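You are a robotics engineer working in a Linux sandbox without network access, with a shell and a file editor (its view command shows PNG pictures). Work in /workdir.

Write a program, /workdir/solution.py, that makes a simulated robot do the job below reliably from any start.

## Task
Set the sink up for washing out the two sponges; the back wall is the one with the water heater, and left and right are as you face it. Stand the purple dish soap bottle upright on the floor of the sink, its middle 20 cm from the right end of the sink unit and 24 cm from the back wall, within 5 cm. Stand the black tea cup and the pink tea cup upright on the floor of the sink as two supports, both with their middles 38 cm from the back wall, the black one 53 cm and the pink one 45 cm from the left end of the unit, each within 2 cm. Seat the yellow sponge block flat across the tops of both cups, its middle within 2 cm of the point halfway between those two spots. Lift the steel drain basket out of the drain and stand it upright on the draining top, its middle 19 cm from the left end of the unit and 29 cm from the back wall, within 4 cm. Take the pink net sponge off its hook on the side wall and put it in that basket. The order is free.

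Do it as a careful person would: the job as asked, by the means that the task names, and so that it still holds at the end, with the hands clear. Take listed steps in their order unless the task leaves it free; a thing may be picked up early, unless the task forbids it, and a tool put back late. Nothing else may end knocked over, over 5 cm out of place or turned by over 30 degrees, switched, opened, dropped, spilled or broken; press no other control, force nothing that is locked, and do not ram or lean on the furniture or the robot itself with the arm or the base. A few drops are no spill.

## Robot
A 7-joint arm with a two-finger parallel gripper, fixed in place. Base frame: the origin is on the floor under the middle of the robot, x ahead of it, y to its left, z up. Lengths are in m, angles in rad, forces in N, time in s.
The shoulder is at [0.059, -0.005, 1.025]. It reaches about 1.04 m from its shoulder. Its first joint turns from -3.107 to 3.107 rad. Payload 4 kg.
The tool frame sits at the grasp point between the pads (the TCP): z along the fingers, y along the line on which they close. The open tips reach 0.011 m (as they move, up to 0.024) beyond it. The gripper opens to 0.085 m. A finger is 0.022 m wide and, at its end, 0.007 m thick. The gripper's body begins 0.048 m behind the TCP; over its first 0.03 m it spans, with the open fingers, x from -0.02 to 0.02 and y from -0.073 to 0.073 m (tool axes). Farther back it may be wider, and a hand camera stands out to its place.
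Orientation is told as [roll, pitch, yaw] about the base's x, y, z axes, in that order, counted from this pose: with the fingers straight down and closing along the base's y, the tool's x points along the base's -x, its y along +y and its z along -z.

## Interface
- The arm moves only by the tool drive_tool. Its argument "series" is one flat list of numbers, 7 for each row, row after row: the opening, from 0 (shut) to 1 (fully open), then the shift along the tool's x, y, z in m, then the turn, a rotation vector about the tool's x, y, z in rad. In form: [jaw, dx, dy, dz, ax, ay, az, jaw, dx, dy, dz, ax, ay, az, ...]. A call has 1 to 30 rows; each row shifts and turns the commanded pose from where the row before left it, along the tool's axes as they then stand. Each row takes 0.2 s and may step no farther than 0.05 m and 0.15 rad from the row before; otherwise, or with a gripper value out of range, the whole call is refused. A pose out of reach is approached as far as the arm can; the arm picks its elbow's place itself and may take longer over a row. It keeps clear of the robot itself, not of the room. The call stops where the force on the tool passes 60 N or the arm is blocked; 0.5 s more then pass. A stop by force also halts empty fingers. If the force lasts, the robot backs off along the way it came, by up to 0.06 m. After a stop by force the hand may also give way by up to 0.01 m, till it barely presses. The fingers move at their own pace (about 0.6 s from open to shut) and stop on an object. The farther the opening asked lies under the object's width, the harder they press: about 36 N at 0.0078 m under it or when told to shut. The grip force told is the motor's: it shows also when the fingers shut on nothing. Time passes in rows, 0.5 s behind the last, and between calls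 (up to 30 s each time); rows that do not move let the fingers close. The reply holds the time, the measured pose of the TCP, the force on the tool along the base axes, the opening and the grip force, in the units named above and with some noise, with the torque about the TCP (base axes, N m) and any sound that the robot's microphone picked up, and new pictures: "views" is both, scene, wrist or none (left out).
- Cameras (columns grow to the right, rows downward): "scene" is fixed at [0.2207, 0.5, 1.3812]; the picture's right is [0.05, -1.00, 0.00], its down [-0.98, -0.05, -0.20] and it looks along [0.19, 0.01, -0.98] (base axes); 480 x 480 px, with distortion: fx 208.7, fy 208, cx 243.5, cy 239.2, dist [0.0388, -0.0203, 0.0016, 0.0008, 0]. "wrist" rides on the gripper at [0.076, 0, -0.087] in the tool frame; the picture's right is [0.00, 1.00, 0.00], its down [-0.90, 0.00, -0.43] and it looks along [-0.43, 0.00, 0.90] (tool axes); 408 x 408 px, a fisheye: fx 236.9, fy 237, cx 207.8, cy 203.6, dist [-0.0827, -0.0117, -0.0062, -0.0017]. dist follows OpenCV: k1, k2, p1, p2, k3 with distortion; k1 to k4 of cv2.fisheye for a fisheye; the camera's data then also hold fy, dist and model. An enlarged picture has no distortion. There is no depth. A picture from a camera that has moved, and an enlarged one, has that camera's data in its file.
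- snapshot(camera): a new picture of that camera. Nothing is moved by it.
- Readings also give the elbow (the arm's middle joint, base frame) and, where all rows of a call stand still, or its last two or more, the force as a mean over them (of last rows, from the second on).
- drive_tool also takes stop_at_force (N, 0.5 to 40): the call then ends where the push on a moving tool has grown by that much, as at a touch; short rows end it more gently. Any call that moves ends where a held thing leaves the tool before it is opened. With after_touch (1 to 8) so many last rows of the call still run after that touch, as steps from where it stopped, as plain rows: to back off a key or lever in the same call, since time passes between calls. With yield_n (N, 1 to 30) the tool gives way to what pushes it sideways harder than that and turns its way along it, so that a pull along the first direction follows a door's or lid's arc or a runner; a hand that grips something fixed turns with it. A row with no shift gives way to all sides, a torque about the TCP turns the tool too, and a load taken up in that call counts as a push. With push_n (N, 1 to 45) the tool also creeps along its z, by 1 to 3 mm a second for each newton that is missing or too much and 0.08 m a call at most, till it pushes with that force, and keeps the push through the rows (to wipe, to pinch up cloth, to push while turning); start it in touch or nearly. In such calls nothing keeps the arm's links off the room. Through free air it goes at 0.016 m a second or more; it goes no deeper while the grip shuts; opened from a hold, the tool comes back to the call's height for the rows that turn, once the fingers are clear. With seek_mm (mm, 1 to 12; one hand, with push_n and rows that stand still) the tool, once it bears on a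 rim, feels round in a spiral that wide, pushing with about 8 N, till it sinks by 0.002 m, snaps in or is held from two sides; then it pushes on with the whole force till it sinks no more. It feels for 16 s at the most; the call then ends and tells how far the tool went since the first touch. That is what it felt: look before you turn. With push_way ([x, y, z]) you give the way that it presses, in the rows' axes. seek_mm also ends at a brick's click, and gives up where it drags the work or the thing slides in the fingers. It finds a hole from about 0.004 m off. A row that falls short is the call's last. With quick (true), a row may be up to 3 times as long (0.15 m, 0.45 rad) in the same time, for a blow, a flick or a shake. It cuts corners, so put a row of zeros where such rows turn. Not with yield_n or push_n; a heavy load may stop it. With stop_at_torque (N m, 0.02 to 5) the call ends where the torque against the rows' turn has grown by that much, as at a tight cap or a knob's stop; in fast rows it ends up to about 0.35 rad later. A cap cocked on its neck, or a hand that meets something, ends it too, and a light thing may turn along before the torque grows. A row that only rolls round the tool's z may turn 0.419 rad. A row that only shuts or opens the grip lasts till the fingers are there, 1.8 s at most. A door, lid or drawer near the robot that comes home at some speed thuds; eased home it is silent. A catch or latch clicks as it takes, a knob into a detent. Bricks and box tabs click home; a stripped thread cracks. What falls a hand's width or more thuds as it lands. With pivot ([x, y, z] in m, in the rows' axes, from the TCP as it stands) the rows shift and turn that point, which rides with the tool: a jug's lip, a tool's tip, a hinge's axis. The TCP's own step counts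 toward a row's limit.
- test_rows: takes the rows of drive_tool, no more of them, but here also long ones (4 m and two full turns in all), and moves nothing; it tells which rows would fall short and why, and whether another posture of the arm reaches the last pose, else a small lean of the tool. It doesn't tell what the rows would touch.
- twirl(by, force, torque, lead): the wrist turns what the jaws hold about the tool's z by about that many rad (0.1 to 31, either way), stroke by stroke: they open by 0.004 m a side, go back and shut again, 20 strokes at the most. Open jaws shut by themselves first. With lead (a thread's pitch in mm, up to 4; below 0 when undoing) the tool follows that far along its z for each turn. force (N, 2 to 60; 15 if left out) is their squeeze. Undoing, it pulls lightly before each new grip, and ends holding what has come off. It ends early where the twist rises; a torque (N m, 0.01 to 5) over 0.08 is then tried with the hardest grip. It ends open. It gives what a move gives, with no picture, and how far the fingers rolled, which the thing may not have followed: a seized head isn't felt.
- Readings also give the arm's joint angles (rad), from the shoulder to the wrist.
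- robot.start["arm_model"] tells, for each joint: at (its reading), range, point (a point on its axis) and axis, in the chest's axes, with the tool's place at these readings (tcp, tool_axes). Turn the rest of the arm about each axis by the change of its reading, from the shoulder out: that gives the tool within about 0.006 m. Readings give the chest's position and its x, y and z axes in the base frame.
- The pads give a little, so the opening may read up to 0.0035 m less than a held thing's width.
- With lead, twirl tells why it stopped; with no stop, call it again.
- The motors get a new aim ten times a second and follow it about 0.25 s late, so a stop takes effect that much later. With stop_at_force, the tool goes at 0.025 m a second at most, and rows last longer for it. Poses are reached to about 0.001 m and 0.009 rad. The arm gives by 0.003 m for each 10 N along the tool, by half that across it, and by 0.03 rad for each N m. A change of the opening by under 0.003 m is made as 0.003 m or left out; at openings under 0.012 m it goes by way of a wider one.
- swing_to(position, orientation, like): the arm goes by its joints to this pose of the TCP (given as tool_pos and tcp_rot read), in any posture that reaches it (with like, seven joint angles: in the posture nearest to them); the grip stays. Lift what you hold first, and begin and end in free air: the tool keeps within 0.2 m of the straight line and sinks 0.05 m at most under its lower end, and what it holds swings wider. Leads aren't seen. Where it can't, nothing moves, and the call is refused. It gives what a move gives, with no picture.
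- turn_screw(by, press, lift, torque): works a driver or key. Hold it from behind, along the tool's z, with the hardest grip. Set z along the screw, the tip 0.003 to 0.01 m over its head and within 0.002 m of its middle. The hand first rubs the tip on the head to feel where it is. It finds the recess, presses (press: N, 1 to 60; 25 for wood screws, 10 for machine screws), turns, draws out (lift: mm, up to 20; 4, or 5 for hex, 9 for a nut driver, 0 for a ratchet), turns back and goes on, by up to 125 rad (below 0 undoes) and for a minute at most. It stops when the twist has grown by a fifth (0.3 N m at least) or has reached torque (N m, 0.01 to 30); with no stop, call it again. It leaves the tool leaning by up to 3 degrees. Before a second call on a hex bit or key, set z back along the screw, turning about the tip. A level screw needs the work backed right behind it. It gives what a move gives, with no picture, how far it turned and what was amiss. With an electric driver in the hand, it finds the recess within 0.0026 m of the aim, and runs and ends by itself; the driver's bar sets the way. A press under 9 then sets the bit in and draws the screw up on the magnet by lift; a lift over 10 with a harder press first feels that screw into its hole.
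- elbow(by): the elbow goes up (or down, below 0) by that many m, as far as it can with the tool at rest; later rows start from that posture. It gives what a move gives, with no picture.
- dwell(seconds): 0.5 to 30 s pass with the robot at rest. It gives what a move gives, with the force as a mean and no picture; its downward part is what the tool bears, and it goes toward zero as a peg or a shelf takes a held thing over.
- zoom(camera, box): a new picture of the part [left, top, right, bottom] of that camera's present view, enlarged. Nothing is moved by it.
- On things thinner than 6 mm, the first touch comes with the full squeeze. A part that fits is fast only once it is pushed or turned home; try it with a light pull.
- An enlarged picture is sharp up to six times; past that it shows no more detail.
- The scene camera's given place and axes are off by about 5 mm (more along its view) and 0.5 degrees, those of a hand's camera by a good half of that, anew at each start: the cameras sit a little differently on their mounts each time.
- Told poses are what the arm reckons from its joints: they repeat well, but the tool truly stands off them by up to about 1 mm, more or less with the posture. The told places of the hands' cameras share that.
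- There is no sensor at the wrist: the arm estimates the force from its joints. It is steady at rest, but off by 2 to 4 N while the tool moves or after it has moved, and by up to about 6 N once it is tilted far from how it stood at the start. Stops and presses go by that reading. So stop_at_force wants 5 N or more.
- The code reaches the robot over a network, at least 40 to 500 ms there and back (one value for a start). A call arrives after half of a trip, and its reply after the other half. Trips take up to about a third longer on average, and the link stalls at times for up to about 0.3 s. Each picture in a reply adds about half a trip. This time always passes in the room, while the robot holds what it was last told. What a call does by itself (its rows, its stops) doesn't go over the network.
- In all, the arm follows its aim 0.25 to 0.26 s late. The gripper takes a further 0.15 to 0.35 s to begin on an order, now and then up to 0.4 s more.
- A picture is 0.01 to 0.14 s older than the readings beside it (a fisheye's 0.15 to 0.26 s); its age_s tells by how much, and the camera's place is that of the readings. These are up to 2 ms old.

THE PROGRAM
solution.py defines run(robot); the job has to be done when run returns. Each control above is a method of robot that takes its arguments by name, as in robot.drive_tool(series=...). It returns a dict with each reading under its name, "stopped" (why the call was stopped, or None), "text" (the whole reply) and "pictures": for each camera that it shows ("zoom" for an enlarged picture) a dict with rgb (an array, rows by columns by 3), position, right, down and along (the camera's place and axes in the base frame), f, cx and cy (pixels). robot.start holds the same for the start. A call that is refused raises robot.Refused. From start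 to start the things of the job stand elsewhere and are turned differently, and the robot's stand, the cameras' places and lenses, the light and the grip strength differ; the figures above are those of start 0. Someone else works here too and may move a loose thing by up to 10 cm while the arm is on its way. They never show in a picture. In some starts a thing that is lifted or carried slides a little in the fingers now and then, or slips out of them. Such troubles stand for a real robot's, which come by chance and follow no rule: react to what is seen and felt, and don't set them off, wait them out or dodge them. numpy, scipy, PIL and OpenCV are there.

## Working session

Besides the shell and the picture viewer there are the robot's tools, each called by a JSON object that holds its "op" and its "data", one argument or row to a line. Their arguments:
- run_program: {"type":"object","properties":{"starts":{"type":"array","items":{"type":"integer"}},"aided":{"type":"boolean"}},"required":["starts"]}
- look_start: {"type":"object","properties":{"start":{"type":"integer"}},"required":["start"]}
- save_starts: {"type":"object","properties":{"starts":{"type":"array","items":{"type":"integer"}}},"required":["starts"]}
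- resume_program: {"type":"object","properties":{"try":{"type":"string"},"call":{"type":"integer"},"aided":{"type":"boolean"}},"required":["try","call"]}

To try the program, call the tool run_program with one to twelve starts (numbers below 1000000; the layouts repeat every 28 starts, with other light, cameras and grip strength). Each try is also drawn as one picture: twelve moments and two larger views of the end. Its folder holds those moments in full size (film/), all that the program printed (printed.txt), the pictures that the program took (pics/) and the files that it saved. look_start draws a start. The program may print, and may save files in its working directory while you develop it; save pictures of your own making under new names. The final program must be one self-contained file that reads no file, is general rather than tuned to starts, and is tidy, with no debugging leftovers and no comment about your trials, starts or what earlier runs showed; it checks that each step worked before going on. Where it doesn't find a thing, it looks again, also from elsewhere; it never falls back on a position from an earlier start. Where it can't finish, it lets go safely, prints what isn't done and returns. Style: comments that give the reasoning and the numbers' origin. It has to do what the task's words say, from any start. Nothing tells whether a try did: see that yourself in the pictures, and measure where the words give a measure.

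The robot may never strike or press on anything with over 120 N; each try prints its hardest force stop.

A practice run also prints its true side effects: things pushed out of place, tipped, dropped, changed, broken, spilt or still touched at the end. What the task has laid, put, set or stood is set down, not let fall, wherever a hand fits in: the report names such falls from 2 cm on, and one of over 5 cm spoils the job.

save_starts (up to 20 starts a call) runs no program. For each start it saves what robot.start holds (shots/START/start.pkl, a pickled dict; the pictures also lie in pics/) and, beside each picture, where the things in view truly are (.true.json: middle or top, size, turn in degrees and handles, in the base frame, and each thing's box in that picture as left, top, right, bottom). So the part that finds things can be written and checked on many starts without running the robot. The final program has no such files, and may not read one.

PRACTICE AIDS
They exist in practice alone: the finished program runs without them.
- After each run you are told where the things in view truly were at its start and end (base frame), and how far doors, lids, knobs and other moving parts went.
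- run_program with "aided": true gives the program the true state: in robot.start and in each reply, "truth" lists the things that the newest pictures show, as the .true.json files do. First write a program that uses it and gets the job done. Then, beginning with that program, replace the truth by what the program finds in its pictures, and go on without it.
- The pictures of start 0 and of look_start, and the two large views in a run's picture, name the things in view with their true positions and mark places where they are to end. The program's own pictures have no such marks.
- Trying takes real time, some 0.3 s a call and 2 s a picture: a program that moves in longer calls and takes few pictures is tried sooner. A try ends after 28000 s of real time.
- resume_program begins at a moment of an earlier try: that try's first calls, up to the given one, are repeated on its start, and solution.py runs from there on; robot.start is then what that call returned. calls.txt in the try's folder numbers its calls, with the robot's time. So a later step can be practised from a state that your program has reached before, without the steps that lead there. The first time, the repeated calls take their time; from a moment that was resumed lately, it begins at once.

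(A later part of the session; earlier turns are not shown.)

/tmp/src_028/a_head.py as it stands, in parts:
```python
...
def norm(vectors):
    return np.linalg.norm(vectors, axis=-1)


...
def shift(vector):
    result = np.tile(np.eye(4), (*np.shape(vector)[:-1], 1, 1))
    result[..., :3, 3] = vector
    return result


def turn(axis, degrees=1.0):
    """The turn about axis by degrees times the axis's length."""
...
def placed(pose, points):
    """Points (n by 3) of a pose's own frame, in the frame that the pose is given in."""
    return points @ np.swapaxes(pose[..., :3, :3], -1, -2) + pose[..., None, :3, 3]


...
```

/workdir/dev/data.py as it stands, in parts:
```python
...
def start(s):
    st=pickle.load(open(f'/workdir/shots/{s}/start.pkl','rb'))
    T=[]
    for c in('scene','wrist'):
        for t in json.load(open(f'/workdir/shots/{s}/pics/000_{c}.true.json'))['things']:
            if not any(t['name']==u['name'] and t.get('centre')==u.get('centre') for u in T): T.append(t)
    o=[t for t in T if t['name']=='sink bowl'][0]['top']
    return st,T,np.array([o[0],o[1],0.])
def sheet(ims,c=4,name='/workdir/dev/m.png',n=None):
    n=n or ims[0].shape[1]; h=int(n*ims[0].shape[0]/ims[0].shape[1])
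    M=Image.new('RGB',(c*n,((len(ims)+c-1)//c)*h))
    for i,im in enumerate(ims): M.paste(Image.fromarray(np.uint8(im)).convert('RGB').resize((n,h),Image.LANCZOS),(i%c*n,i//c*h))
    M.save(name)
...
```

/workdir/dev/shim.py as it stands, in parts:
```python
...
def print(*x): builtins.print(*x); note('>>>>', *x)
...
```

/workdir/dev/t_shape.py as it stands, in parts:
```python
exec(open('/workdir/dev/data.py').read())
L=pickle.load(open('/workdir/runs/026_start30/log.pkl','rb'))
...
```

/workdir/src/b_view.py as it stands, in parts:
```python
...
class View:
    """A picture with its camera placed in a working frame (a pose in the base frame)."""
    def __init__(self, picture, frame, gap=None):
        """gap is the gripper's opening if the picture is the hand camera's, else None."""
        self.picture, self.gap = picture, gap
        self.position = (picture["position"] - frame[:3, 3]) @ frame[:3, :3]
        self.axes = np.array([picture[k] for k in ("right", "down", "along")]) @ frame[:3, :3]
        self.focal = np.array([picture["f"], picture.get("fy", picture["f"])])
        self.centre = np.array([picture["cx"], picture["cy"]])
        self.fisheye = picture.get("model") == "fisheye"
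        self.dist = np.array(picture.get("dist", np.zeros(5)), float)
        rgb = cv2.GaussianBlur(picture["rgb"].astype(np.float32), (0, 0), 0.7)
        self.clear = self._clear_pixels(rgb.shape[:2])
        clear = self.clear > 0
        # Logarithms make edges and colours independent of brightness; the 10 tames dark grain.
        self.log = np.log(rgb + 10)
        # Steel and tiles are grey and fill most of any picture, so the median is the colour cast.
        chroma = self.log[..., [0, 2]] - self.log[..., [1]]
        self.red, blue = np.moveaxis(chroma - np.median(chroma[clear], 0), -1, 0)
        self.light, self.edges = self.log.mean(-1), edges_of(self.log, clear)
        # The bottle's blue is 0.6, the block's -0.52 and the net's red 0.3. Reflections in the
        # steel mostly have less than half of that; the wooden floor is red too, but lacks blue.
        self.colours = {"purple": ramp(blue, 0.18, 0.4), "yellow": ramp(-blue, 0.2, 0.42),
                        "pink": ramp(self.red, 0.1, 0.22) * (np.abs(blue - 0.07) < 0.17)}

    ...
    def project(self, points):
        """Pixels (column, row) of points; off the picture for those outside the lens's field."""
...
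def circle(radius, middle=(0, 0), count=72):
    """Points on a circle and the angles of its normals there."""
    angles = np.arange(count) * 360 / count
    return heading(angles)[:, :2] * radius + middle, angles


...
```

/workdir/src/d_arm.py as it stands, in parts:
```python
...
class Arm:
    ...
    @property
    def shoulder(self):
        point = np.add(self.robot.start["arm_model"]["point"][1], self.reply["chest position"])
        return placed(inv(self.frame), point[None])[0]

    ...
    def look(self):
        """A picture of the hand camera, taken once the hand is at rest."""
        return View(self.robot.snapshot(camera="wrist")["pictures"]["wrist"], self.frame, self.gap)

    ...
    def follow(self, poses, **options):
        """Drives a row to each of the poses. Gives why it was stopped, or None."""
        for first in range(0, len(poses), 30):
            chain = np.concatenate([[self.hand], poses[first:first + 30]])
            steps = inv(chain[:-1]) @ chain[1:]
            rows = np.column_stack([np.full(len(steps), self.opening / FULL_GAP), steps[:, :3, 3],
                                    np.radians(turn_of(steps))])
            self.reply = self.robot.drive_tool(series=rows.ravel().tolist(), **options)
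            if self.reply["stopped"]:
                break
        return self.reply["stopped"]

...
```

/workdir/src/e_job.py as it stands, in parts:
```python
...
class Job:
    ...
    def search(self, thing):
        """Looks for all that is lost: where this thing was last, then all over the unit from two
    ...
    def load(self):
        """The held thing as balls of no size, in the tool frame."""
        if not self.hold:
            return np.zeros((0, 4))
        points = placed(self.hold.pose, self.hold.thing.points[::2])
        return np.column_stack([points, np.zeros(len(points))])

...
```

```bash
cd /workdir; sed -n 1,92p runs/029_start36/out.txt | grep -v "unseen" | cut -c1-185 | sed 's/drive_tool //; s/gap .* q / q /' | head -90
```

```text
find_unit 
   sink score 0.65 [0.5169 0.2436] -44.38 err [-3. -2.]
  #1 swing_to t=8 [ -0.15   -0.17    1.08  180.085  -0.057   0.115]  q [ 0.6  0.  -0.2  1.7  0.   1.4  1.6] el -0.01 
  #2 t=11 [ -0.1    -0.19    1.06  135.037  13.579  -0.112]  q [ 0.4 -0.1  0.   1.9 -0.2  1.2  1.3] el -0.00 
  #3 t=14 [-0.05  -0.21   1.04  89.585 26.872  0.106]  q [ 0.3 -0.3  0.1  2.2 -0.3  0.8  0.8] el -0.01 
  #4 look 0 find_unit:
   sink score 0.73 [0.5172 0.2489] -44.63 err [-6.  2.]
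survey 
  #5 t=17 [-0.05  -0.21   1.041 90.037 26.929  0.   ]  q [ 0.3 -0.3  0.1  2.2 -0.3  0.8  0.8] el -0.01 
  #6 look 1 survey:
   at pink cup [-0.341 -0.1    0.8  ] 8.0 tilt 0 scores [0.66] [0.2  0.12 0.1 ] err [-4.  2.  0.] 0
   at drain basket [-0.001  0.049  0.549] 20.0 tilt 0 scores [0.13] [0.7  0.35 0.35] err [-10.   2.   0.] 0
   at yellow sponge [ 0.128 -0.078  0.64 ] 0.0 tilt 0 scores [0.21] [0.72 0.17] err [-1.  5.  0.] -0
  #7 t=22 [ -0.331  -0.122   1.07  140.293  29.966  -0.364]  q [ 0.7 -0.  -0.3  1.9 -0.4  0.8  0.9] el -0.00 
  #8 look 2 survey:
   at soap bottle [-0.507 -0.014  0.8  ] 156.0 tilt 0 scores [0.76] [] err [-6.  1.  0.] 7
   at black cup [-0.526 -0.11   0.8  ] -4.0 tilt 0 scores [0.67] [0.26 0.17 0.17] err [-5. -0.  0.] 0
  #9 t=26 [-0.125 -0.105  1.11  74.602 47.499 -0.435]  q [-0.  -0.4 -0.6  2.2 -0.2  0.4 -0. ] el 0.13 
  #10 elbow t=28 [-0.125 -0.106  1.109 74.659 47.499 -0.435]  q [ 0.2 -0.3 -0.5  2.2  0.   0.4 -0.3] el 0.10 
  #11 t=32 [-0.018 -0.101  1.131 42.492 57.182 -0.516]  q [-0.3 -0.2 -1.1  2.1  0.9  0.6 -1.5] el 0.11 
  #12 elbow t=33 [-0.018 -0.102  1.13  42.544 57.183 -0.59 ]  q [-0.1 -0.2 -1.   2.1  1.   0.7 -1.6] el 0.08 
  #13 t=36 [ 0.09  -0.101  1.151  9.857 67.897  0.441]  q [ 0.1  0.4 -1.   1.9  1.4  1.6 -2.2] el -0.10 
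  #14 elbow t=39 [ 0.09  -0.101  1.15   9.837 67.897  0.386]  q [ 0.2  0.4 -1.   1.9  1.4  1.6 -2.2] el -0.10 
  #15 look 3 survey:
   at net sponge [ 0.331 -0.08   1.097] 0.0 tilt 0 scores [0.78] [] err [-6. -1.  5.] -5
move soap bottle
pick soap bottle
  #16 elbow t=43 [ 0.09  -0.101  1.15   9.837 67.897  0.386]  q [ 0.2  0.4 -1.   1.9  1.4  1.6 -2.2] el -0.10 
  #17 t=47 [-0.183 -0.071  1.085 82.492 51.568 -0.737]  q [ 0.4 -0.2 -0.6  2.3  0.8  0.3 -1.1] el 0.05 
  #18 t=49 [ -0.265  -0.063   1.069 106.782  45.55    0.134]  q [ 1.5 -0.1  0.4  2.2  0.   0.3  0. ] el -0.03 
  #19 t=52 [ -0.355  -0.052   1.036 131.24   43.146   0.829]  q [ 3.  -0.2  1.9  2.1 -0.6  0.3  1. ] el -0.06 
  #20 t=55 [ -0.384  -0.049   1.026 139.241  42.284   0.093]  q [ 3.1 -0.5  1.6  2.1  0.7  0.4 -0.1] el -0.18 
  #21 t=56 [ -0.383  -0.049   1.026 139.241  42.284   0.093]  q [ 3.1 -0.6  1.6  2.1  0.8  0.4 -0.2] el -0.19 
  #22 elbow t=57 [ -0.383  -0.049   1.026 139.197  42.284  -0.   ]  q [ 3.1 -0.5  1.6  2.1  0.7  0.4 -0.1] el -0.18 
  #23 elbow t=58 [ -0.383  -0.049   1.026 139.241  42.284   0.093]  q [ 3.1 -0.5  1.6  2.1  0.7  0.4 -0.1] el -0.18 
  #24 t=61 [ -0.266  -0.109   1.052 159.884  21.314  -0.273]  q [ 2.9 -0.7  1.3  1.8  0.6  1.2  0.4] el -0.24 
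  #25 elbow t=64 [ -0.267  -0.109   1.052 159.791  21.199  -0.164]  q [ 3.  -0.2  2.1  1.8 -0.2  1.1  1.2] el -0.05 
  #26 t=66 [ -0.15   -0.17    1.08  179.82    0.229   0.115]  q [ 2.6 -0.1  1.8  1.7  0.1  1.4  1.5] el -0.03 
  #27 look 4 pick:soap bottle
   at pink cup [-0.341 -0.1    0.8  ] 8.0 tilt 0 scores [0.64] [0.64 0.24 0.11] err [-4.  2.  0.] 0
   at drain basket [-0.001  0.049  0.549] 20.0 tilt 0 scores [0.75] [0.7  0.18 0.16] err [-10.   2.   0.] 0
   at yellow sponge [ 0.128 -0.078  0.64 ] 0.0 tilt 0 scores [0.69] [0.69 0.11] err [-1.  5.  0.] -0
  #28 t=70 [ -0.32   -0.096   1.035 166.251  23.09   -0.217]  q [ 3.1 -0.6  1.6  1.8  0.3  1.   0.7] el -0.18 
  #29 t=72 [ -0.323  -0.094   1.035 165.928  23.606  -0.378]  q [ 3.1 -0.6  1.6  1.8  0.3  1.   0.7] el -0.18 
  #30 elbow t=73 [ -0.323  -0.094   1.035 165.904  23.492  -0.486]  q [ 3.1 -0.6  1.6  1.8  0.3  1.   0.7] el -0.18 
>>>> soap bottle: the arm fell short
search soap bottle
  #31 elbow t=74 [ -0.322  -0.094   1.035 165.928  23.491  -0.378]  q [ 3.1 -0.6  1.6  1.8  0.3  1.   0.7] el -0.18 
  #32 t=75 [ -0.335  -0.092   1.041 161.768  24.695  -0.752]  q [ 3.1 -0.6  1.6  1.8  0.4  1.   0.5] el -0.20 
  #33 t=77 [ -0.323  -0.094   1.035 165.844  23.607  -0.756]  q [ 3.1 -0.6  1.6  1.8  0.4  1.   0.6] el -0.19 
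  #34 elbow t=78 [ -0.323  -0.094   1.035 165.821  23.492  -0.865]  q [ 3.1 -0.6  1.6  1.8  0.3  1.   0.7] el -0.18 
  #35 elbow t=79 [ -0.323  -0.094   1.035 165.844  23.607  -0.756]  q [ 3.1 -0.6  1.6  1.8  0.3  1.   0.7] el -0.18 
  #36 t=82 [ -0.149  -0.17    1.08  180.049   0.229   0.172]  q [ 2.7 -0.5  1.4  1.7  0.5  1.5  1. ] el -0.17 
  #37 elbow t=84 [ -0.15   -0.169   1.08  180.049   0.229   0.172]  q [ 2.6 -0.2  1.6  1.7  0.2  1.4  1.4] el -0.06 
  #38 look 5 search:soap bottle
   at pink cup [-0.341 -0.1    0.8  ] 8.0 tilt 0 scores [0.64] [0.64 0.13 0.09] err [-4.  2.  0.] 0
   at drain basket [-0.001  0.049  0.549] 20.0 tilt 0 scores [0.68] [0.68 0.18 0.17] err [-10.   2.   0.] 0
   at yellow sponge [ 0.128 -0.078  0.64 ] 0.0 tilt 0 scores [0.69] [0.69 0.1 ] err [-1.  5.  0.] -0
  #39 t=88 [ -0.352  -0.11    1.072 148.629  21.314  -0.109]  q [ 3.1 -0.4  1.6  1.8  0.3  1.   0.3] el -0.14 
  #40 t=92 [ -0.279  -0.114   1.047 169.117  17.017  -0.667]  q [ 3.  -0.6  1.5  1.8  0.4  1.2  0.6] el -0.20 
  #41 elbow t=94 [ -0.278  -0.114   1.047 169.099  17.189  -0.778]  q [ 3.1 -0.3  2.   1.8  0.   1.1  1.1] el -0.09 
  #42 t=97 [ -0.358  -0.113   1.055 141.146  22.231  -0.272]  q [ 3.1 -0.3  1.6  1.8  0.3  0.9  0.2] el -0.11 
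  #43 t=100 [ -0.278  -0.113   1.048 168.81   17.533  -0.777]  q [ 3.  -0.6  1.5  1.8  0.4  1.2  0.7] el -0.19 
  #44 elbow t=102 [ -0.278  -0.114   1.048 168.792  17.533  -0.888]  q [ 3.1 -0.3  2.   1.8 -0.   1.1  1.1] el -0.08 
  #45 t=104 [ -0.15   -0.17    1.08  180.106   0.115  -0.172]  q [ 2.6 -0.1  1.8  1.7  0.1  1.4  1.5] el -0.02 
  #46 look 6 search:soap bottle
   at pink cup [-0.341 -0.1    0.8  ] 8.0 tilt 0 scores [0.64] [0.64 0.1  0.08] err [-4.  2.  0.] 0
   at drain basket [-0.001  0.049  0.549] 20.0 tilt 0 scores [0.71] [0.7  0.17 0.17] err [-10.   2.   0.] 0
   at yellow sponge [ 0.128 -0.078  0.64 ] 0.0 tilt 0 scores [0.68] [0.68 0.1 ] err [-1.  5.  0.] -0
  #47 t=109 [ -0.328  -0.142   1.074 135.107  14.668  -0.168]  q [ 3.  -0.1  1.7  1.8  0.   1.1  0.4] el -0.03 
  #48 t=110 [ -0.365  -0.137   1.073 125.475  18.507  -0.166]  q [ 3.1 -0.2  1.6  1.8  0.2  1.  -0.1] el -0.06 
  #49 t=112 [ -0.366  -0.137   1.073 125.457  18.507  -0.276]  q [ 3.1 -0.2  1.6  1.8  0.2  1.  -0.1] el -0.07 
  #50 elbow t=113 [ -0.366  -0.137   1.073 125.457  18.507  -0.276]  q [ 3.1 -0.2  1.6  1.8  0.2  1.  -0.1] el -0.07 
  #51 t=116 [-0.05  -0.21   1.039 89.964 26.986  0.159]  q [ 1.8 -0.7  0.8  2.2  0.7  1.1 -0.5] el -0.27 
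  #52 elbow t=120 [-0.051 -0.21   1.039 90.065 26.986  0.106]  q [ 0.7 -0.3  0.4  2.2 -0.1  0.8  0.5] el -0.06 
  #53 look 7 search:soap bottle
  #54 t=124 [ -0.329  -0.12    1.07  140.026  29.794  -0.104]  q [ 1.1 -0.   0.1  1.9 -0.4  0.8  0.9] el -0.01 
  #55 look 8 search:soap bottle
   at soap bottle [-0.506 -0.013  0.8  ] 149.0 tilt 0 scores [0.76] [0.75 0.51 0.5 ] err [-5.  2.  0.] 0
move soap bottle
pick soap bottle
  #56 t=127 [ -0.45   -0.046   1.003 148.693  40.107   0.095]  q [ 1.1  0.3 -0.   1.9 -0.9  0.5  1.4] el -0.01 
close_in soap bottle
  #57 look 9 close_in:soap bottle
   at soap bottle [-0.503 -0.012  0.8  ] 145.0 tilt 0 scores [0.58] [0.59] err [-3.  3.  0.] -4
   at black cup [-0.526 -0.11   0.8  ] -4.0 tilt 0 scores [0.59] [0.59 0.34 0.2 ] err [-5. -0.  0.] 0
```

```bash
cd /workdir; grep -h "blocked" runs/0[12]*/out.txt | cut -c1-220 | head; python - <<'E'
import glob,re,numpy as np
Q=[]
for f in glob.glob('/workdir/runs/02[049]*/out.txt'):
    q=np.array([[float(x) for x in m.split()] for m in re.findall(r' q \[(.*?)\]',open(f).read())])
    print(f.split('/')[-2],'q1',q[:,0].min(),q[:,0].max(),'q2',q[:,1].min(),'q3',q[:,2].min(),q[:,2].max(),'q4',q[:,3].max(), 'q5',abs(q[:,4]).max(),'q6',q[:,5].min())
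E
grep -h "lift" -A1 runs/02[049]*/out.txt | grep -o "gap [0-9.]* [0-9.]*" | sort | awk '{print $2,$3}' | tr '\n' ';' | cut -c1-1500; ls runs/029_start41/film runs/029_start41/pics | head -30
```

```text
  #102 drive_tool t=246 [ -0.142  -0.147   1.041 142.48   59.989  -0.069] gap 0.0405 6.7 F [-0.6  0.8  1.6] q [ 2.4 -1.2  1.2  2.2  0.9  0.6  0.2] stopped in row 19: the arm was blocked (upper arm on something outside
>>>> net sponge: stopped in row 19: the arm was blocked (upper arm on something outside); the commanded pose is now the measured one
  #104 drive_tool t=248 [ -0.141  -0.146   1.041 142.317  59.989   0.   ] gap 0.0405 7.1 F [-0.2  0.9  1.6] q [ 2.4 -1.2  1.2  2.2  0.9  0.6  0.2] stopped in row 2: the arm was blocked (upper arm on something outside)
  #106 drive_tool t=250 [ -0.141  -0.146   1.041 142.317  59.989   0.   ] gap 0.0405 6.4 F [-0.1  0.7  1.7] q [ 2.4 -1.2  1.2  2.2  0.9  0.6  0.2] stopped in row 2: the arm was blocked (upper arm on something outside)
  #107 drive_tool t=251 [ -0.14   -0.145   1.041 142.268  59.989   0.069] gap 0.0785 0.1 F [-0.2  0.4  2.3] q [ 2.4 -1.2  1.2  2.2  0.9  0.6  0.2] stopped in row 1: the arm was blocked (upper arm on something outside)
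  #108 drive_tool t=254 [ -0.152  -0.155   1.048 143.766  59.475  -0.596] gap 0.0851 0.4 F [0.  0.9 3.4] q [ 2.4 -1.2  1.2  2.2  0.9  0.6  0.2] stopped in row 3: the arm was blocked (upper arm on something outside) heard
  #104 drive_tool t=279 [-0.26  -0.137  0.867 93.402 22.289 -0.653] gap 0.0364 0.1 F [ 2.1 -1.1  0.8] q [ 1.7  0.4  0.6  2.2 -0.3  0.3 -0.1] el 0.07 stopped in row 7: the arm was blocked (forearm on the robot's body); t
029_start36 q1 -0.3 3.1 q2 -0.7 q3 -1.1 2.1 q4 2.3 q5 2.0 q6 0.2
029_start35 q1 0.1 1.7 q2 -0.3 q3 -1.1 1.1 q4 2.2 q5 1.8 q6 0.1
029_start41 q1 -1.8 1.8 q2 -0.3 q3 -2.9 0.9 q4 2.3 q5 2.1 q6 -1.5
029_start34 q1 0.0 1.7 q2 -0.2 q3 -1.3 1.2 q4 2.2 q5 1.6 q6 0.2
024_start30 q1 -0.2 2.3 q2 -0.5 q3 -1.4 1.3 q4 2.3 q5 2.0 q6 -0.2
024_start32 q1 -0.1 1.8 q2 -0.2 q3 -1.3 1.3 q4 2.2 q5 1.7 q6 0.1
029_start40 q1 -0.2 1.8 q2 -0.2 q3 -1.3 1.3 q4 2.2 q5 1.7 q6 0.0
020_start28 q1 0.6 1.0 q2 -0.2 q3 -0.8 0.1 q4 2.2 q5 1.3 q6 0.7
029_start38 q1 -0.3 1.8 q2 -0.4 q3 -1.2 1.0 q4 2.3 q5 1.9 q6 0.1
029_start39 q1 0.0 1.5 q2 -0.1 q3 -1.3 1.0 q4 2.1 q5 1.4 q6 0.2
024_start31 q1 0.1 1.5 q2 -0.1 q3 -1.1 1.1 q4 2.1 q5 1.4 q6 0.1
024_start33 q1 0.0 1.6 q2 -0.2 q3 -1.2 1.0 q4 2.1 q5 1.6 q6 0.2
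020_start29 q1 0.8 1.3 q2 -0.1 q3 -0.2 0.2 q4 2.1 q5 1.1 q6 0.7
029_start37 q1 0.0 1.6 q2 -0.1 q3 -1.1 1.0 q4 2.1 q5 1.7 q6 0.3
0.0035 27.5;0.0035 35.2;0.0036 17.7;0.0036 21.2;0.0036 23.8;0.0036 24.8;0.0036 28.4;0.0036 30.2;0.0036 34.3;0.0036 37.6;0.0037 20.7;0.0037 36.4;0.0384 9.7;0.0385 9.2;0.04 26.0;0.04 32.8;0.04 39.9;0.0401 34.7;0.0401 7.5;0.0403 38.7;0.0403 40.6;0.0403 7.1;0.0403 7.5;0.0403 7.8;0.0407 6.9;0.0407 7.2;0.0408 7.7;0.0408 7.7;0.0409 7.8;0.0415 6.0;0.0445 6.2;0.0451 6.0;0.0452 5.4;0.0452 5.6;0.0452 5.8;0.0452 6.3;0.0456 5.7;0.0459 5.7;0.0461 5.5;0.0464 5.1;0.0465 5.8;0.0556 3.5;0.058 19.9;0.058 28.1;0.058 28.8;0.058 32.1;0.0583 24.8;0.0584 42.9;0.0619 34.7;0.0619 35.3;0.0619 38.5;0.062 28.7;0.0624 25.7;0.0625 38.4;0.0629 40.3;0.0633 21.5;0.0635 24.5;0.0636 21.6;0.064 27.3;0.064 28.8;0.064 38.8;0.064 42.8;0.0641 39.1;0.0643 42.5;0.0643 42.5;0.0644 40.8;0.0647 31.3;0.0647 31.5;0.0648 24.8;0.0648 32.6;0.0648 33.1;0.0648 42.2;0.0648 43.2;0.0651 25.0;0.0652 27.4;0.0652 28.1;0.0652 42.6;0.0653 39.5;
runs/029_start41/film:
00_0s.png
01_36s.png
02_62s.png
03_101s.png
04_131s.png
05_170s.png
06_214s.png
07_270s.png
08_336s.png
09_464s.png
10_575s.png
11_675s.png

runs/029_start41/pics:
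000_scene.json
000_scene.png
000_wrist.json
000_wrist.png
006_wrist.json
006_wrist.png
008_wrist.json
008_wrist.png
011_wrist.json
011_wrist.png
028_wrist.json
028_wrist.png
037_wrist.json
037_wrist.png
043_wrist.json
```

View /workdir/runs/029_start41/film.png

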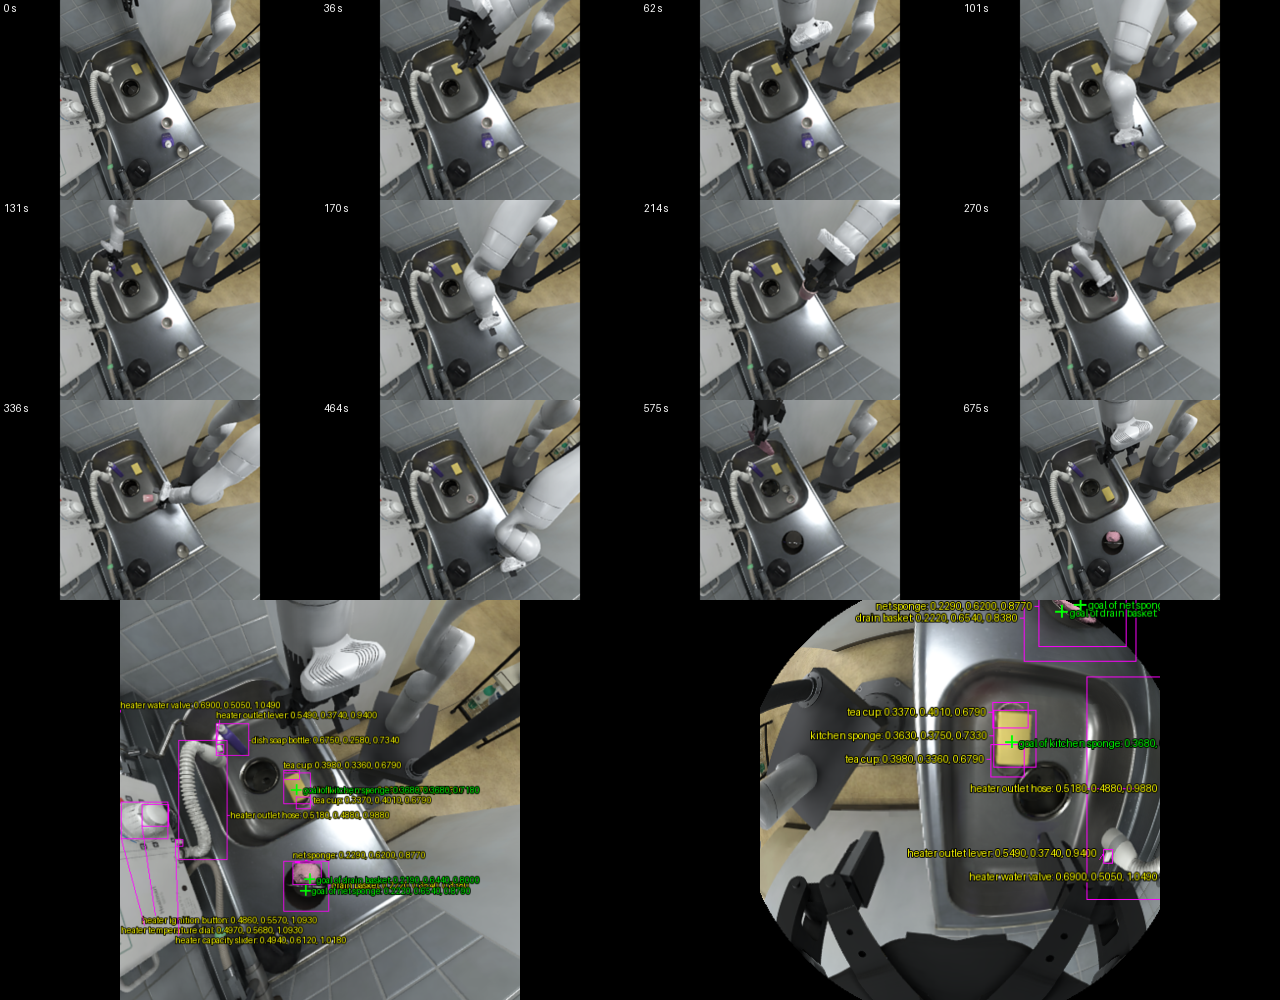

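```bash
cd /workdir; python - <<'E'
exec(open('/workdir/dev/data.py').read())
for s in range(0,28,3):
    st,T,o=start(s); print(s,np.round(st['pictures']['scene']['position'],2),'shoulder',np.round(np.add(st['arm_model']['point'][1],st['chest position']),3),'sink',o[:2].round(2))
print(json.load(open('/workdir/runs/029_start41/pics/000_scene.json'))['position'])
print(np.round(st['arm_model']['point'],3)); print(np.round(st['arm_model']['axis'],3)); print(st['arm_model']['range'])
L=pickle.load(open('/workdir/runs/029_start41/log.pkl','rb'))
ims=[np.array(Image.open('/workdir/runs/029_start41/pics/000_scene.png').convert('RGB').resize((600,600)))]
for i in (28,22,17,24,len(L)-1):
    im=cv2.resize(np.uint8((L[i]['picture']['rgb']/255.)**.7*255),(600,600)); cv2.putText(im,str(i),(5,25),0,.8,(255,255,0),2); ims.append(im)
sheet(ims,3)
E
```

```text
0 [0.22 0.5  1.38] shoulder [ 0.059 -0.005  1.025] sink [0.48 0.35]
3 [0.22 0.5  1.38] shoulder [ 0.064 -0.003  1.025] sink [0.56 0.35]
6 [0.05 0.5  1.38] shoulder [0.064 0.003 1.025] sink [0.52 0.31]
9 [0.22 0.5  1.38] shoulder [ 0.065 -0.002  1.025] sink [0.56 0.35]
12 [0.22 0.65 1.38] shoulder [ 0.065 -0.002  1.025] sink [0.52 0.31]
15 [0.22 0.5  1.38] shoulder [ 0.061 -0.005  1.025] sink [0.52 0.24]
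18 [0.05 0.5  1.38] shoulder [0.064 0.003 1.025] sink [0.52 0.31]
21 [0.22 0.65 1.38] shoulder [ 0.065 -0.001  1.025] sink [0.52 0.31]
24 [0.22 0.65 1.38] shoulder [ 0.058 -0.005  1.025] sink [0.56 0.28]
27 [0.22 0.5  1.38] shoulder [ 0.065 -0.003  1.025] sink [0.48 0.35]
[0.2202, 0.4993, 1.3812]
[[ 0.06   0.    -0.128]
 [ 0.065 -0.003  0.   ]
 [ 0.093  0.031  0.206]
 [ 0.11   0.071  0.412]
 [ 0.205  0.245  0.347]
 [ 0.256  0.332  0.313]
 [ 0.256  0.332  0.146]]
[[ 0.     0.     1.   ]
 [-0.854  0.52   0.   ]
 [-0.107 -0.176 -0.979]
 [-0.861  0.509  0.003]
 [-0.483 -0.818  0.313]
 [-0.861  0.508  0.   ]
 [ 0.    -0.     1.   ]]
[[-3.05433, 3.05433], [-2.19911, 2.19911], [-3.05433, 3.05433], [0.03491, 2.53073], [-3.05433, 3.05433], [-2.04204, 2.04204], [-3.05433, 3.05433]]
```

View /workdir/dev/m.png

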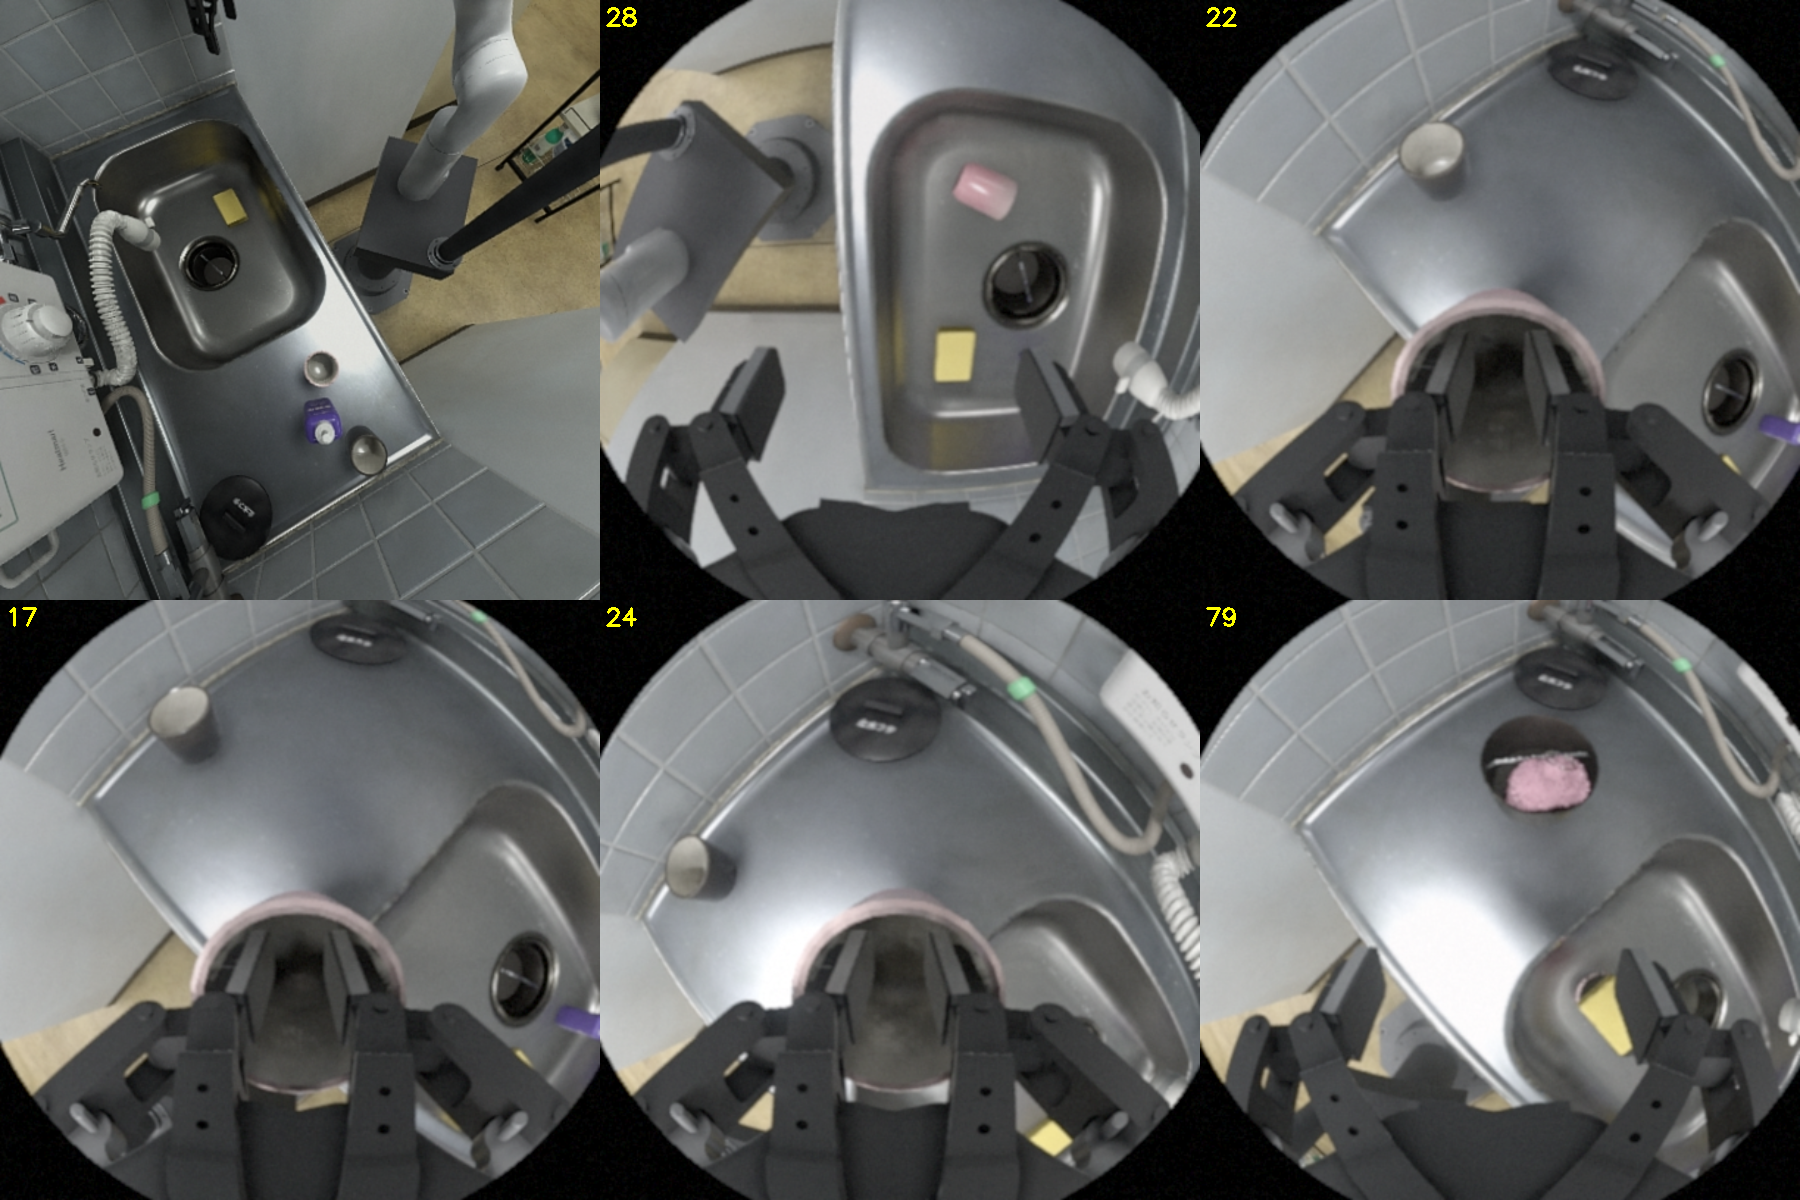

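```bash
cd /workdir; cat > dev/t_mast.py <<'E'
exec(open('/workdir/dev/data.py').read())
import re
L=pickle.load(open('/workdir/runs/029_start41/log.pkl','rb'))
j=json.load(open('/workdir/runs/029_start41/pics/000_scene.json')); j['rgb']=np.array(Image.open('/workdir/runs/029_start41/pics/000_scene.png').convert('RGB'))
for k in('position','right','down','along'): j[k]=np.array(j[k])
vs=View(j,np.eye(4)); vw=View(L[28]['picture'],np.eye(4),.085)
def tri(a,b):
    r=optimize.least_squares(lambda p:np.r_[vs.project(p[None])[0]-np.array(a)*.8,vw.project(p[None])[0]-np.array(b)*.68],[0,.2,.8]); return r.x,np.abs(r.fun).max()
print('foot',tri((440,254),(85,130)))
print('corner',tri((357,247),(187,185)))
foot=tri((440,254),(85,130))[0]
for z in (1,1.1,1.2,1.3): print(z,vs.project(np.array([[*foot[:2],z]]))/.8)
st,T,o=start(13); M=st['arm_model']; print(M['at'])
def fk(q):
    P=np.eye(4); out=[]
    for a,p,ax,x in zip(M['at'],M['point'],M['axis'],q):
        out.append(placed(P,np.array([p]))[0]+[0,0,1.025]); P=P@shift(p)@turn(np.array(ax),np.degrees(x-a))@shift(-np.array(p))
    return np.array(out)
print(fk([1.7,.4,.6,2.2,-.3,.3,-.1]))
E
python dev/t_mast.py; grep -n "104 " -A3 runs/029_start41/calls.txt | head; python - <<'E'
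import pickle
st=pickle.load(open('/workdir/shots/13/start.pkl','rb')); print(st['text'][:1500]); print([k for k in st])
E
```

```text
foot (array([-0.025 ,  0.1937,  0.7758]), np.float64(2.594221266064892))
corner (array([0.1763, 0.2545, 0.8379]), np.float64(1.062052730802236))
1 [[510.4493 207.5412]]
1.1 [[573.6784 163.7683]]
1.2 [[667.0483  96.0701]]
1.3 [[663.6261  76.9251]]
[-0.09896, 0.52779, -0.78383, 1.18141, 0.36442, 1.568, 2.52741]
[[0.06   0.     0.8966]
 [0.0654 0.0007 1.025 ]
 [0.0611 0.0828 1.2188]
 [0.0449 0.1667 1.4111]
 [0.1233 0.2612 1.2426]
 [0.1658 0.308  1.1577]
 [0.2063 0.347  0.9999]]
104:104 278.6 s drive_tool
105-105 281.0 s drive_tool
106-106 283.4 s drive_tool
107-107 285.8 s drive_tool
time_s: 0.0
tool_pos: [0.52, 0.1582, 1.0829]
tcp_rot: [0.0, -0.002, 0.0]
wrist_force: [0.0, 0.0, 0.0]
ft_torque: [0.0, 0.0, 0.0]
finger_gap: 0.0851
grasp_force: 0.2
joint angles: [-0.099, 0.527, -0.784, 1.182, 0.365, 1.567, 2.527]
elbow: [0.266, -0.028, 1.391]
chest position: [0.0001, 0.0002, 1.0248]
chest axes: [[1.0, 0.0004, 0.0], [-0.0004, 1.0, 0.0], [0.0, 0.0, 1.0]]
['stopped', 'text', 'time_s', 'tool_pos', 'tcp_rot', 'wrist_force', 'ft_torque', 'finger_gap', 'grasp_force', 'joint angles', 'elbow', 'chest position', 'chest axes', 'pictures', 'arm_model']
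```

```bash
cd /workdir; cat > dev/t_mast2.py <<'E'
exec(open('/workdir/dev/data.py').read())
import re,sys
def elbow(q): return np.array([.063,0,1.025])+.42*np.array([np.sin(q[1])*np.cos(q[0]),np.sin(q[1])*np.sin(q[0]),np.cos(q[1])])
for f in sorted(sum([glob.glob('/workdir/runs/%s*/out.txt'%p) for p in sys.argv[1:]],[])):
    tag=''; R=[]
    for l in open(f):
        if l[0] not in ' >': tag=l.strip()
        m=re.search(r' q \[(.*?)\] el (\S+)',l)
        if m and 'swing' not in l:
            q=[float(x) for x in m.group(1).split()]; E=elbow(q); R.append((norm(E[:2]-[-.04,.19]),tag,l.split()[0],m.group(2),E.round(2),re.search(r'\[(.*?)\]',l).group(1).split()))
    R.sort(key=lambda r:r[0]); print(f.split('/')[-2],' | '.join('%.3f %s %s el%s'%(r[0],r[1][:14],r[2],r[3])+str([round(float(x),2) for x in r[5][:2]]+[round(float(x)) for x in r[5][3:5]]) for r in R[:2]))
E
python dev/t_mast2.py 024 026 028 029 018 019; python - <<'E'
exec(open('/workdir/dev/data.py').read())
ims=[]
for s in (0,6,12,15,18,24):
    st,T,o=start(s); im=np.ascontiguousarray(np.uint8((st['pictures']['scene']['rgb']/255.)**.7*255)); v=View(st['pictures']['scene'],np.eye(4))
    for z in np.arange(.74,1.3,.05):
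        p=v.project(np.array([[-.04,.19,z]]))[0]; cv2.circle(im,(int(p[0]),int(p[1])),2,(255,0,0),-1)
    ims.append(im)
sheet(ims,3)
E
```

```text
018_start26 0.098 lift soap bott #23 el-0.01[-0.55, -0.02, 127, 40] | 0.104 check_supports #134 el0.12[-0.25, -0.07, -1, 15]
018_start27 0.098 pick yellow sp #119 el0.09[-0.24, -0.02, 109, 28] | 0.110 pick net spong #91 el0.07[-0.08, -0.04, 31, 30]
018_start28 0.085 search pink cu #49 el-0.02[-0.39, -0.16, 45, 30] | 0.085 pick black cup #72 el0.00[-0.54, -0.16, 140, 25]
018_start29 0.084 search pink cu #53 el0.00[-0.4, -0.15, 45, 30] | 0.087 search pink cu #52 el0.03[-0.35, -0.12, 101, 28]
019_start28 0.190 survey #7 el-0.02[-0.33, -0.12, 140, 30] | 0.216 survey #10 el-0.03[-0.01, -0.1, 42, 58]
019_start29 0.166 survey #11 el-0.00[-0.01, -0.1, 43, 59] | 0.167 survey #12 el0.02[0.09, -0.1, 10, 68]
024_start30 0.057 search pink cu #358 el0.16[-0.24, -0.07, 63, 22] | 0.064 search pink cu #526 el0.13[-0.24, -0.04, 73, 25]
024_start31 0.118 pick net spong #107 el0.08[-0.08, -0.04, 31, 30] | 0.166 check_supports #153 el0.08[-0.28, -0.07, -1, 15]
024_start32 0.078 close_in soap  #19 el-0.02[-0.5, -0.09, 98, 40] | 0.085 close_in soap  #21 el-0.02[-0.51, -0.06, 98, 40]
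024_start33 0.125 check_supports #163 el0.09[-0.28, -0.07, 0, 15] | 0.159 pick net spong #117 el0.05[-0.08, -0.04, 31, 30]
026_start30 0.078 search pink cu #4 el0.02[-0.26, -0.14, 45, 30] | 0.078 search black c #16 el-0.00[-0.28, -0.16, 45, 30]
028_start30 0.043 search pink cu #55 el0.16[-0.21, -0.06, 61, 23] | 0.078 search pink cu #4 el0.02[-0.26, -0.14, 45, 30]
029_start34 0.078 pick black cup #61 el-0.00[-0.55, -0.15, 129, 25] | 0.085 close_in black #63 el-0.01[-0.56, -0.14, 129, 25]
029_start35 0.110 pick net spong #103 el0.07[-0.09, -0.04, 31, 30] | 0.129 pick black cup #59 el-0.00[-0.52, -0.12, 173, 25]
029_start36 0.107 check_supports #186 el0.07[-0.28, -0.07, 0, 15] | 0.118 pick yellow sp #169 el0.13[-0.12, -0.05, 79, 20]
029_start37 0.118 pick net spong #103 el0.07[-0.08, -0.04, 30, 30] | 0.166 survey #162 el0.02[-0.33, -0.12, 140, 30]
029_start38 0.107 check_supports #151 el0.05[-0.28, -0.07, 0, 15] | 0.118 pick soap bott #18 el-0.04[-0.51, -0.03, 100, 40]
029_start39 0.118 pick net spong #108 el0.11[-0.08, -0.04, 32, 30] | 0.153 pick net spong #109 el0.06[-0.08, -0.04, 32, 30]
029_start40 0.102 pick net spong #102 el0.09[-0.08, -0.04, 30, 29] | 0.125 check_supports #149 el0.08[-0.29, -0.07, 1, 15]
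029_start41 0.078 search pink cu #91 el0.02[-0.45, -0.04, 90, 30] | 0.085 search pink cu #93 el0.05[-0.25, -0.1, 45, 30]
```

View /workdir/dev/m.png

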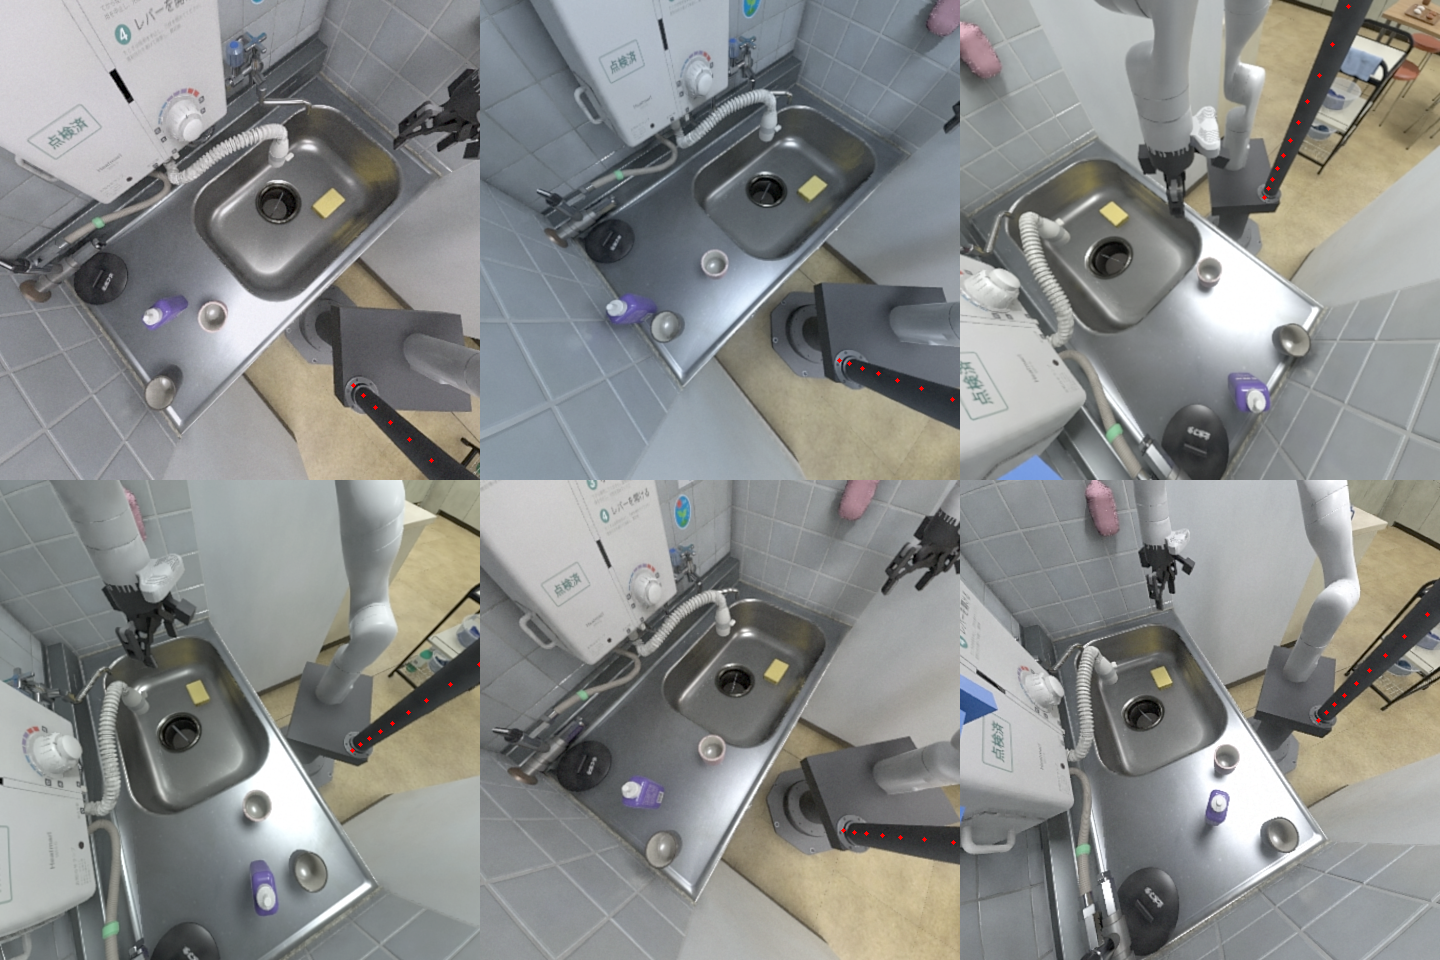

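```bash
cd /workdir; python - <<'E'
exec(open('/workdir/dev/data.py').read())
ims=[]
for s in range(28):
    st,T,o=start(s); v=View(st['pictures']['scene'],np.eye(4)); p=v.project(np.array([[-.04,.19,z] for z in(1.3,1.35,1.4)]))
    if p[0].max()<480 and p[0].min()>0:
        print(s,v.position.round(2),p.round().tolist())
        k=4; im=cv2.resize(np.uint8((st['pictures']['scene']['rgb']/255.)**.55*255),None,fx=k,fy=k,interpolation=cv2.INTER_CUBIC)
        for z in np.arange(1.1,1.51,.05):
            q=v.project(np.array([[-.04,.19,z]]))[0]*k; cv2.circle(im,(int(q[0]),int(q[1])),3,(255,0,0),-1); cv2.putText(im,'%.2f'%z,(int(q[0])-70,int(q[1])),0,.6,(255,255,0),1)
        c=np.clip(p[0]*k,300,480*k-300).astype(int); ims.append(im[c[1]-300:c[1]+300,c[0]-300:c[0]+300])
sheet(ims[:6],3)
E
```

```text
8 [0.22 0.65 1.38] [[445.0, 8.0], [455.0, -22.0], [446.0, -29.0]]
16 [0.22 0.65 1.38] [[447.0, 11.0], [458.0, -20.0], [449.0, -27.0]]
```

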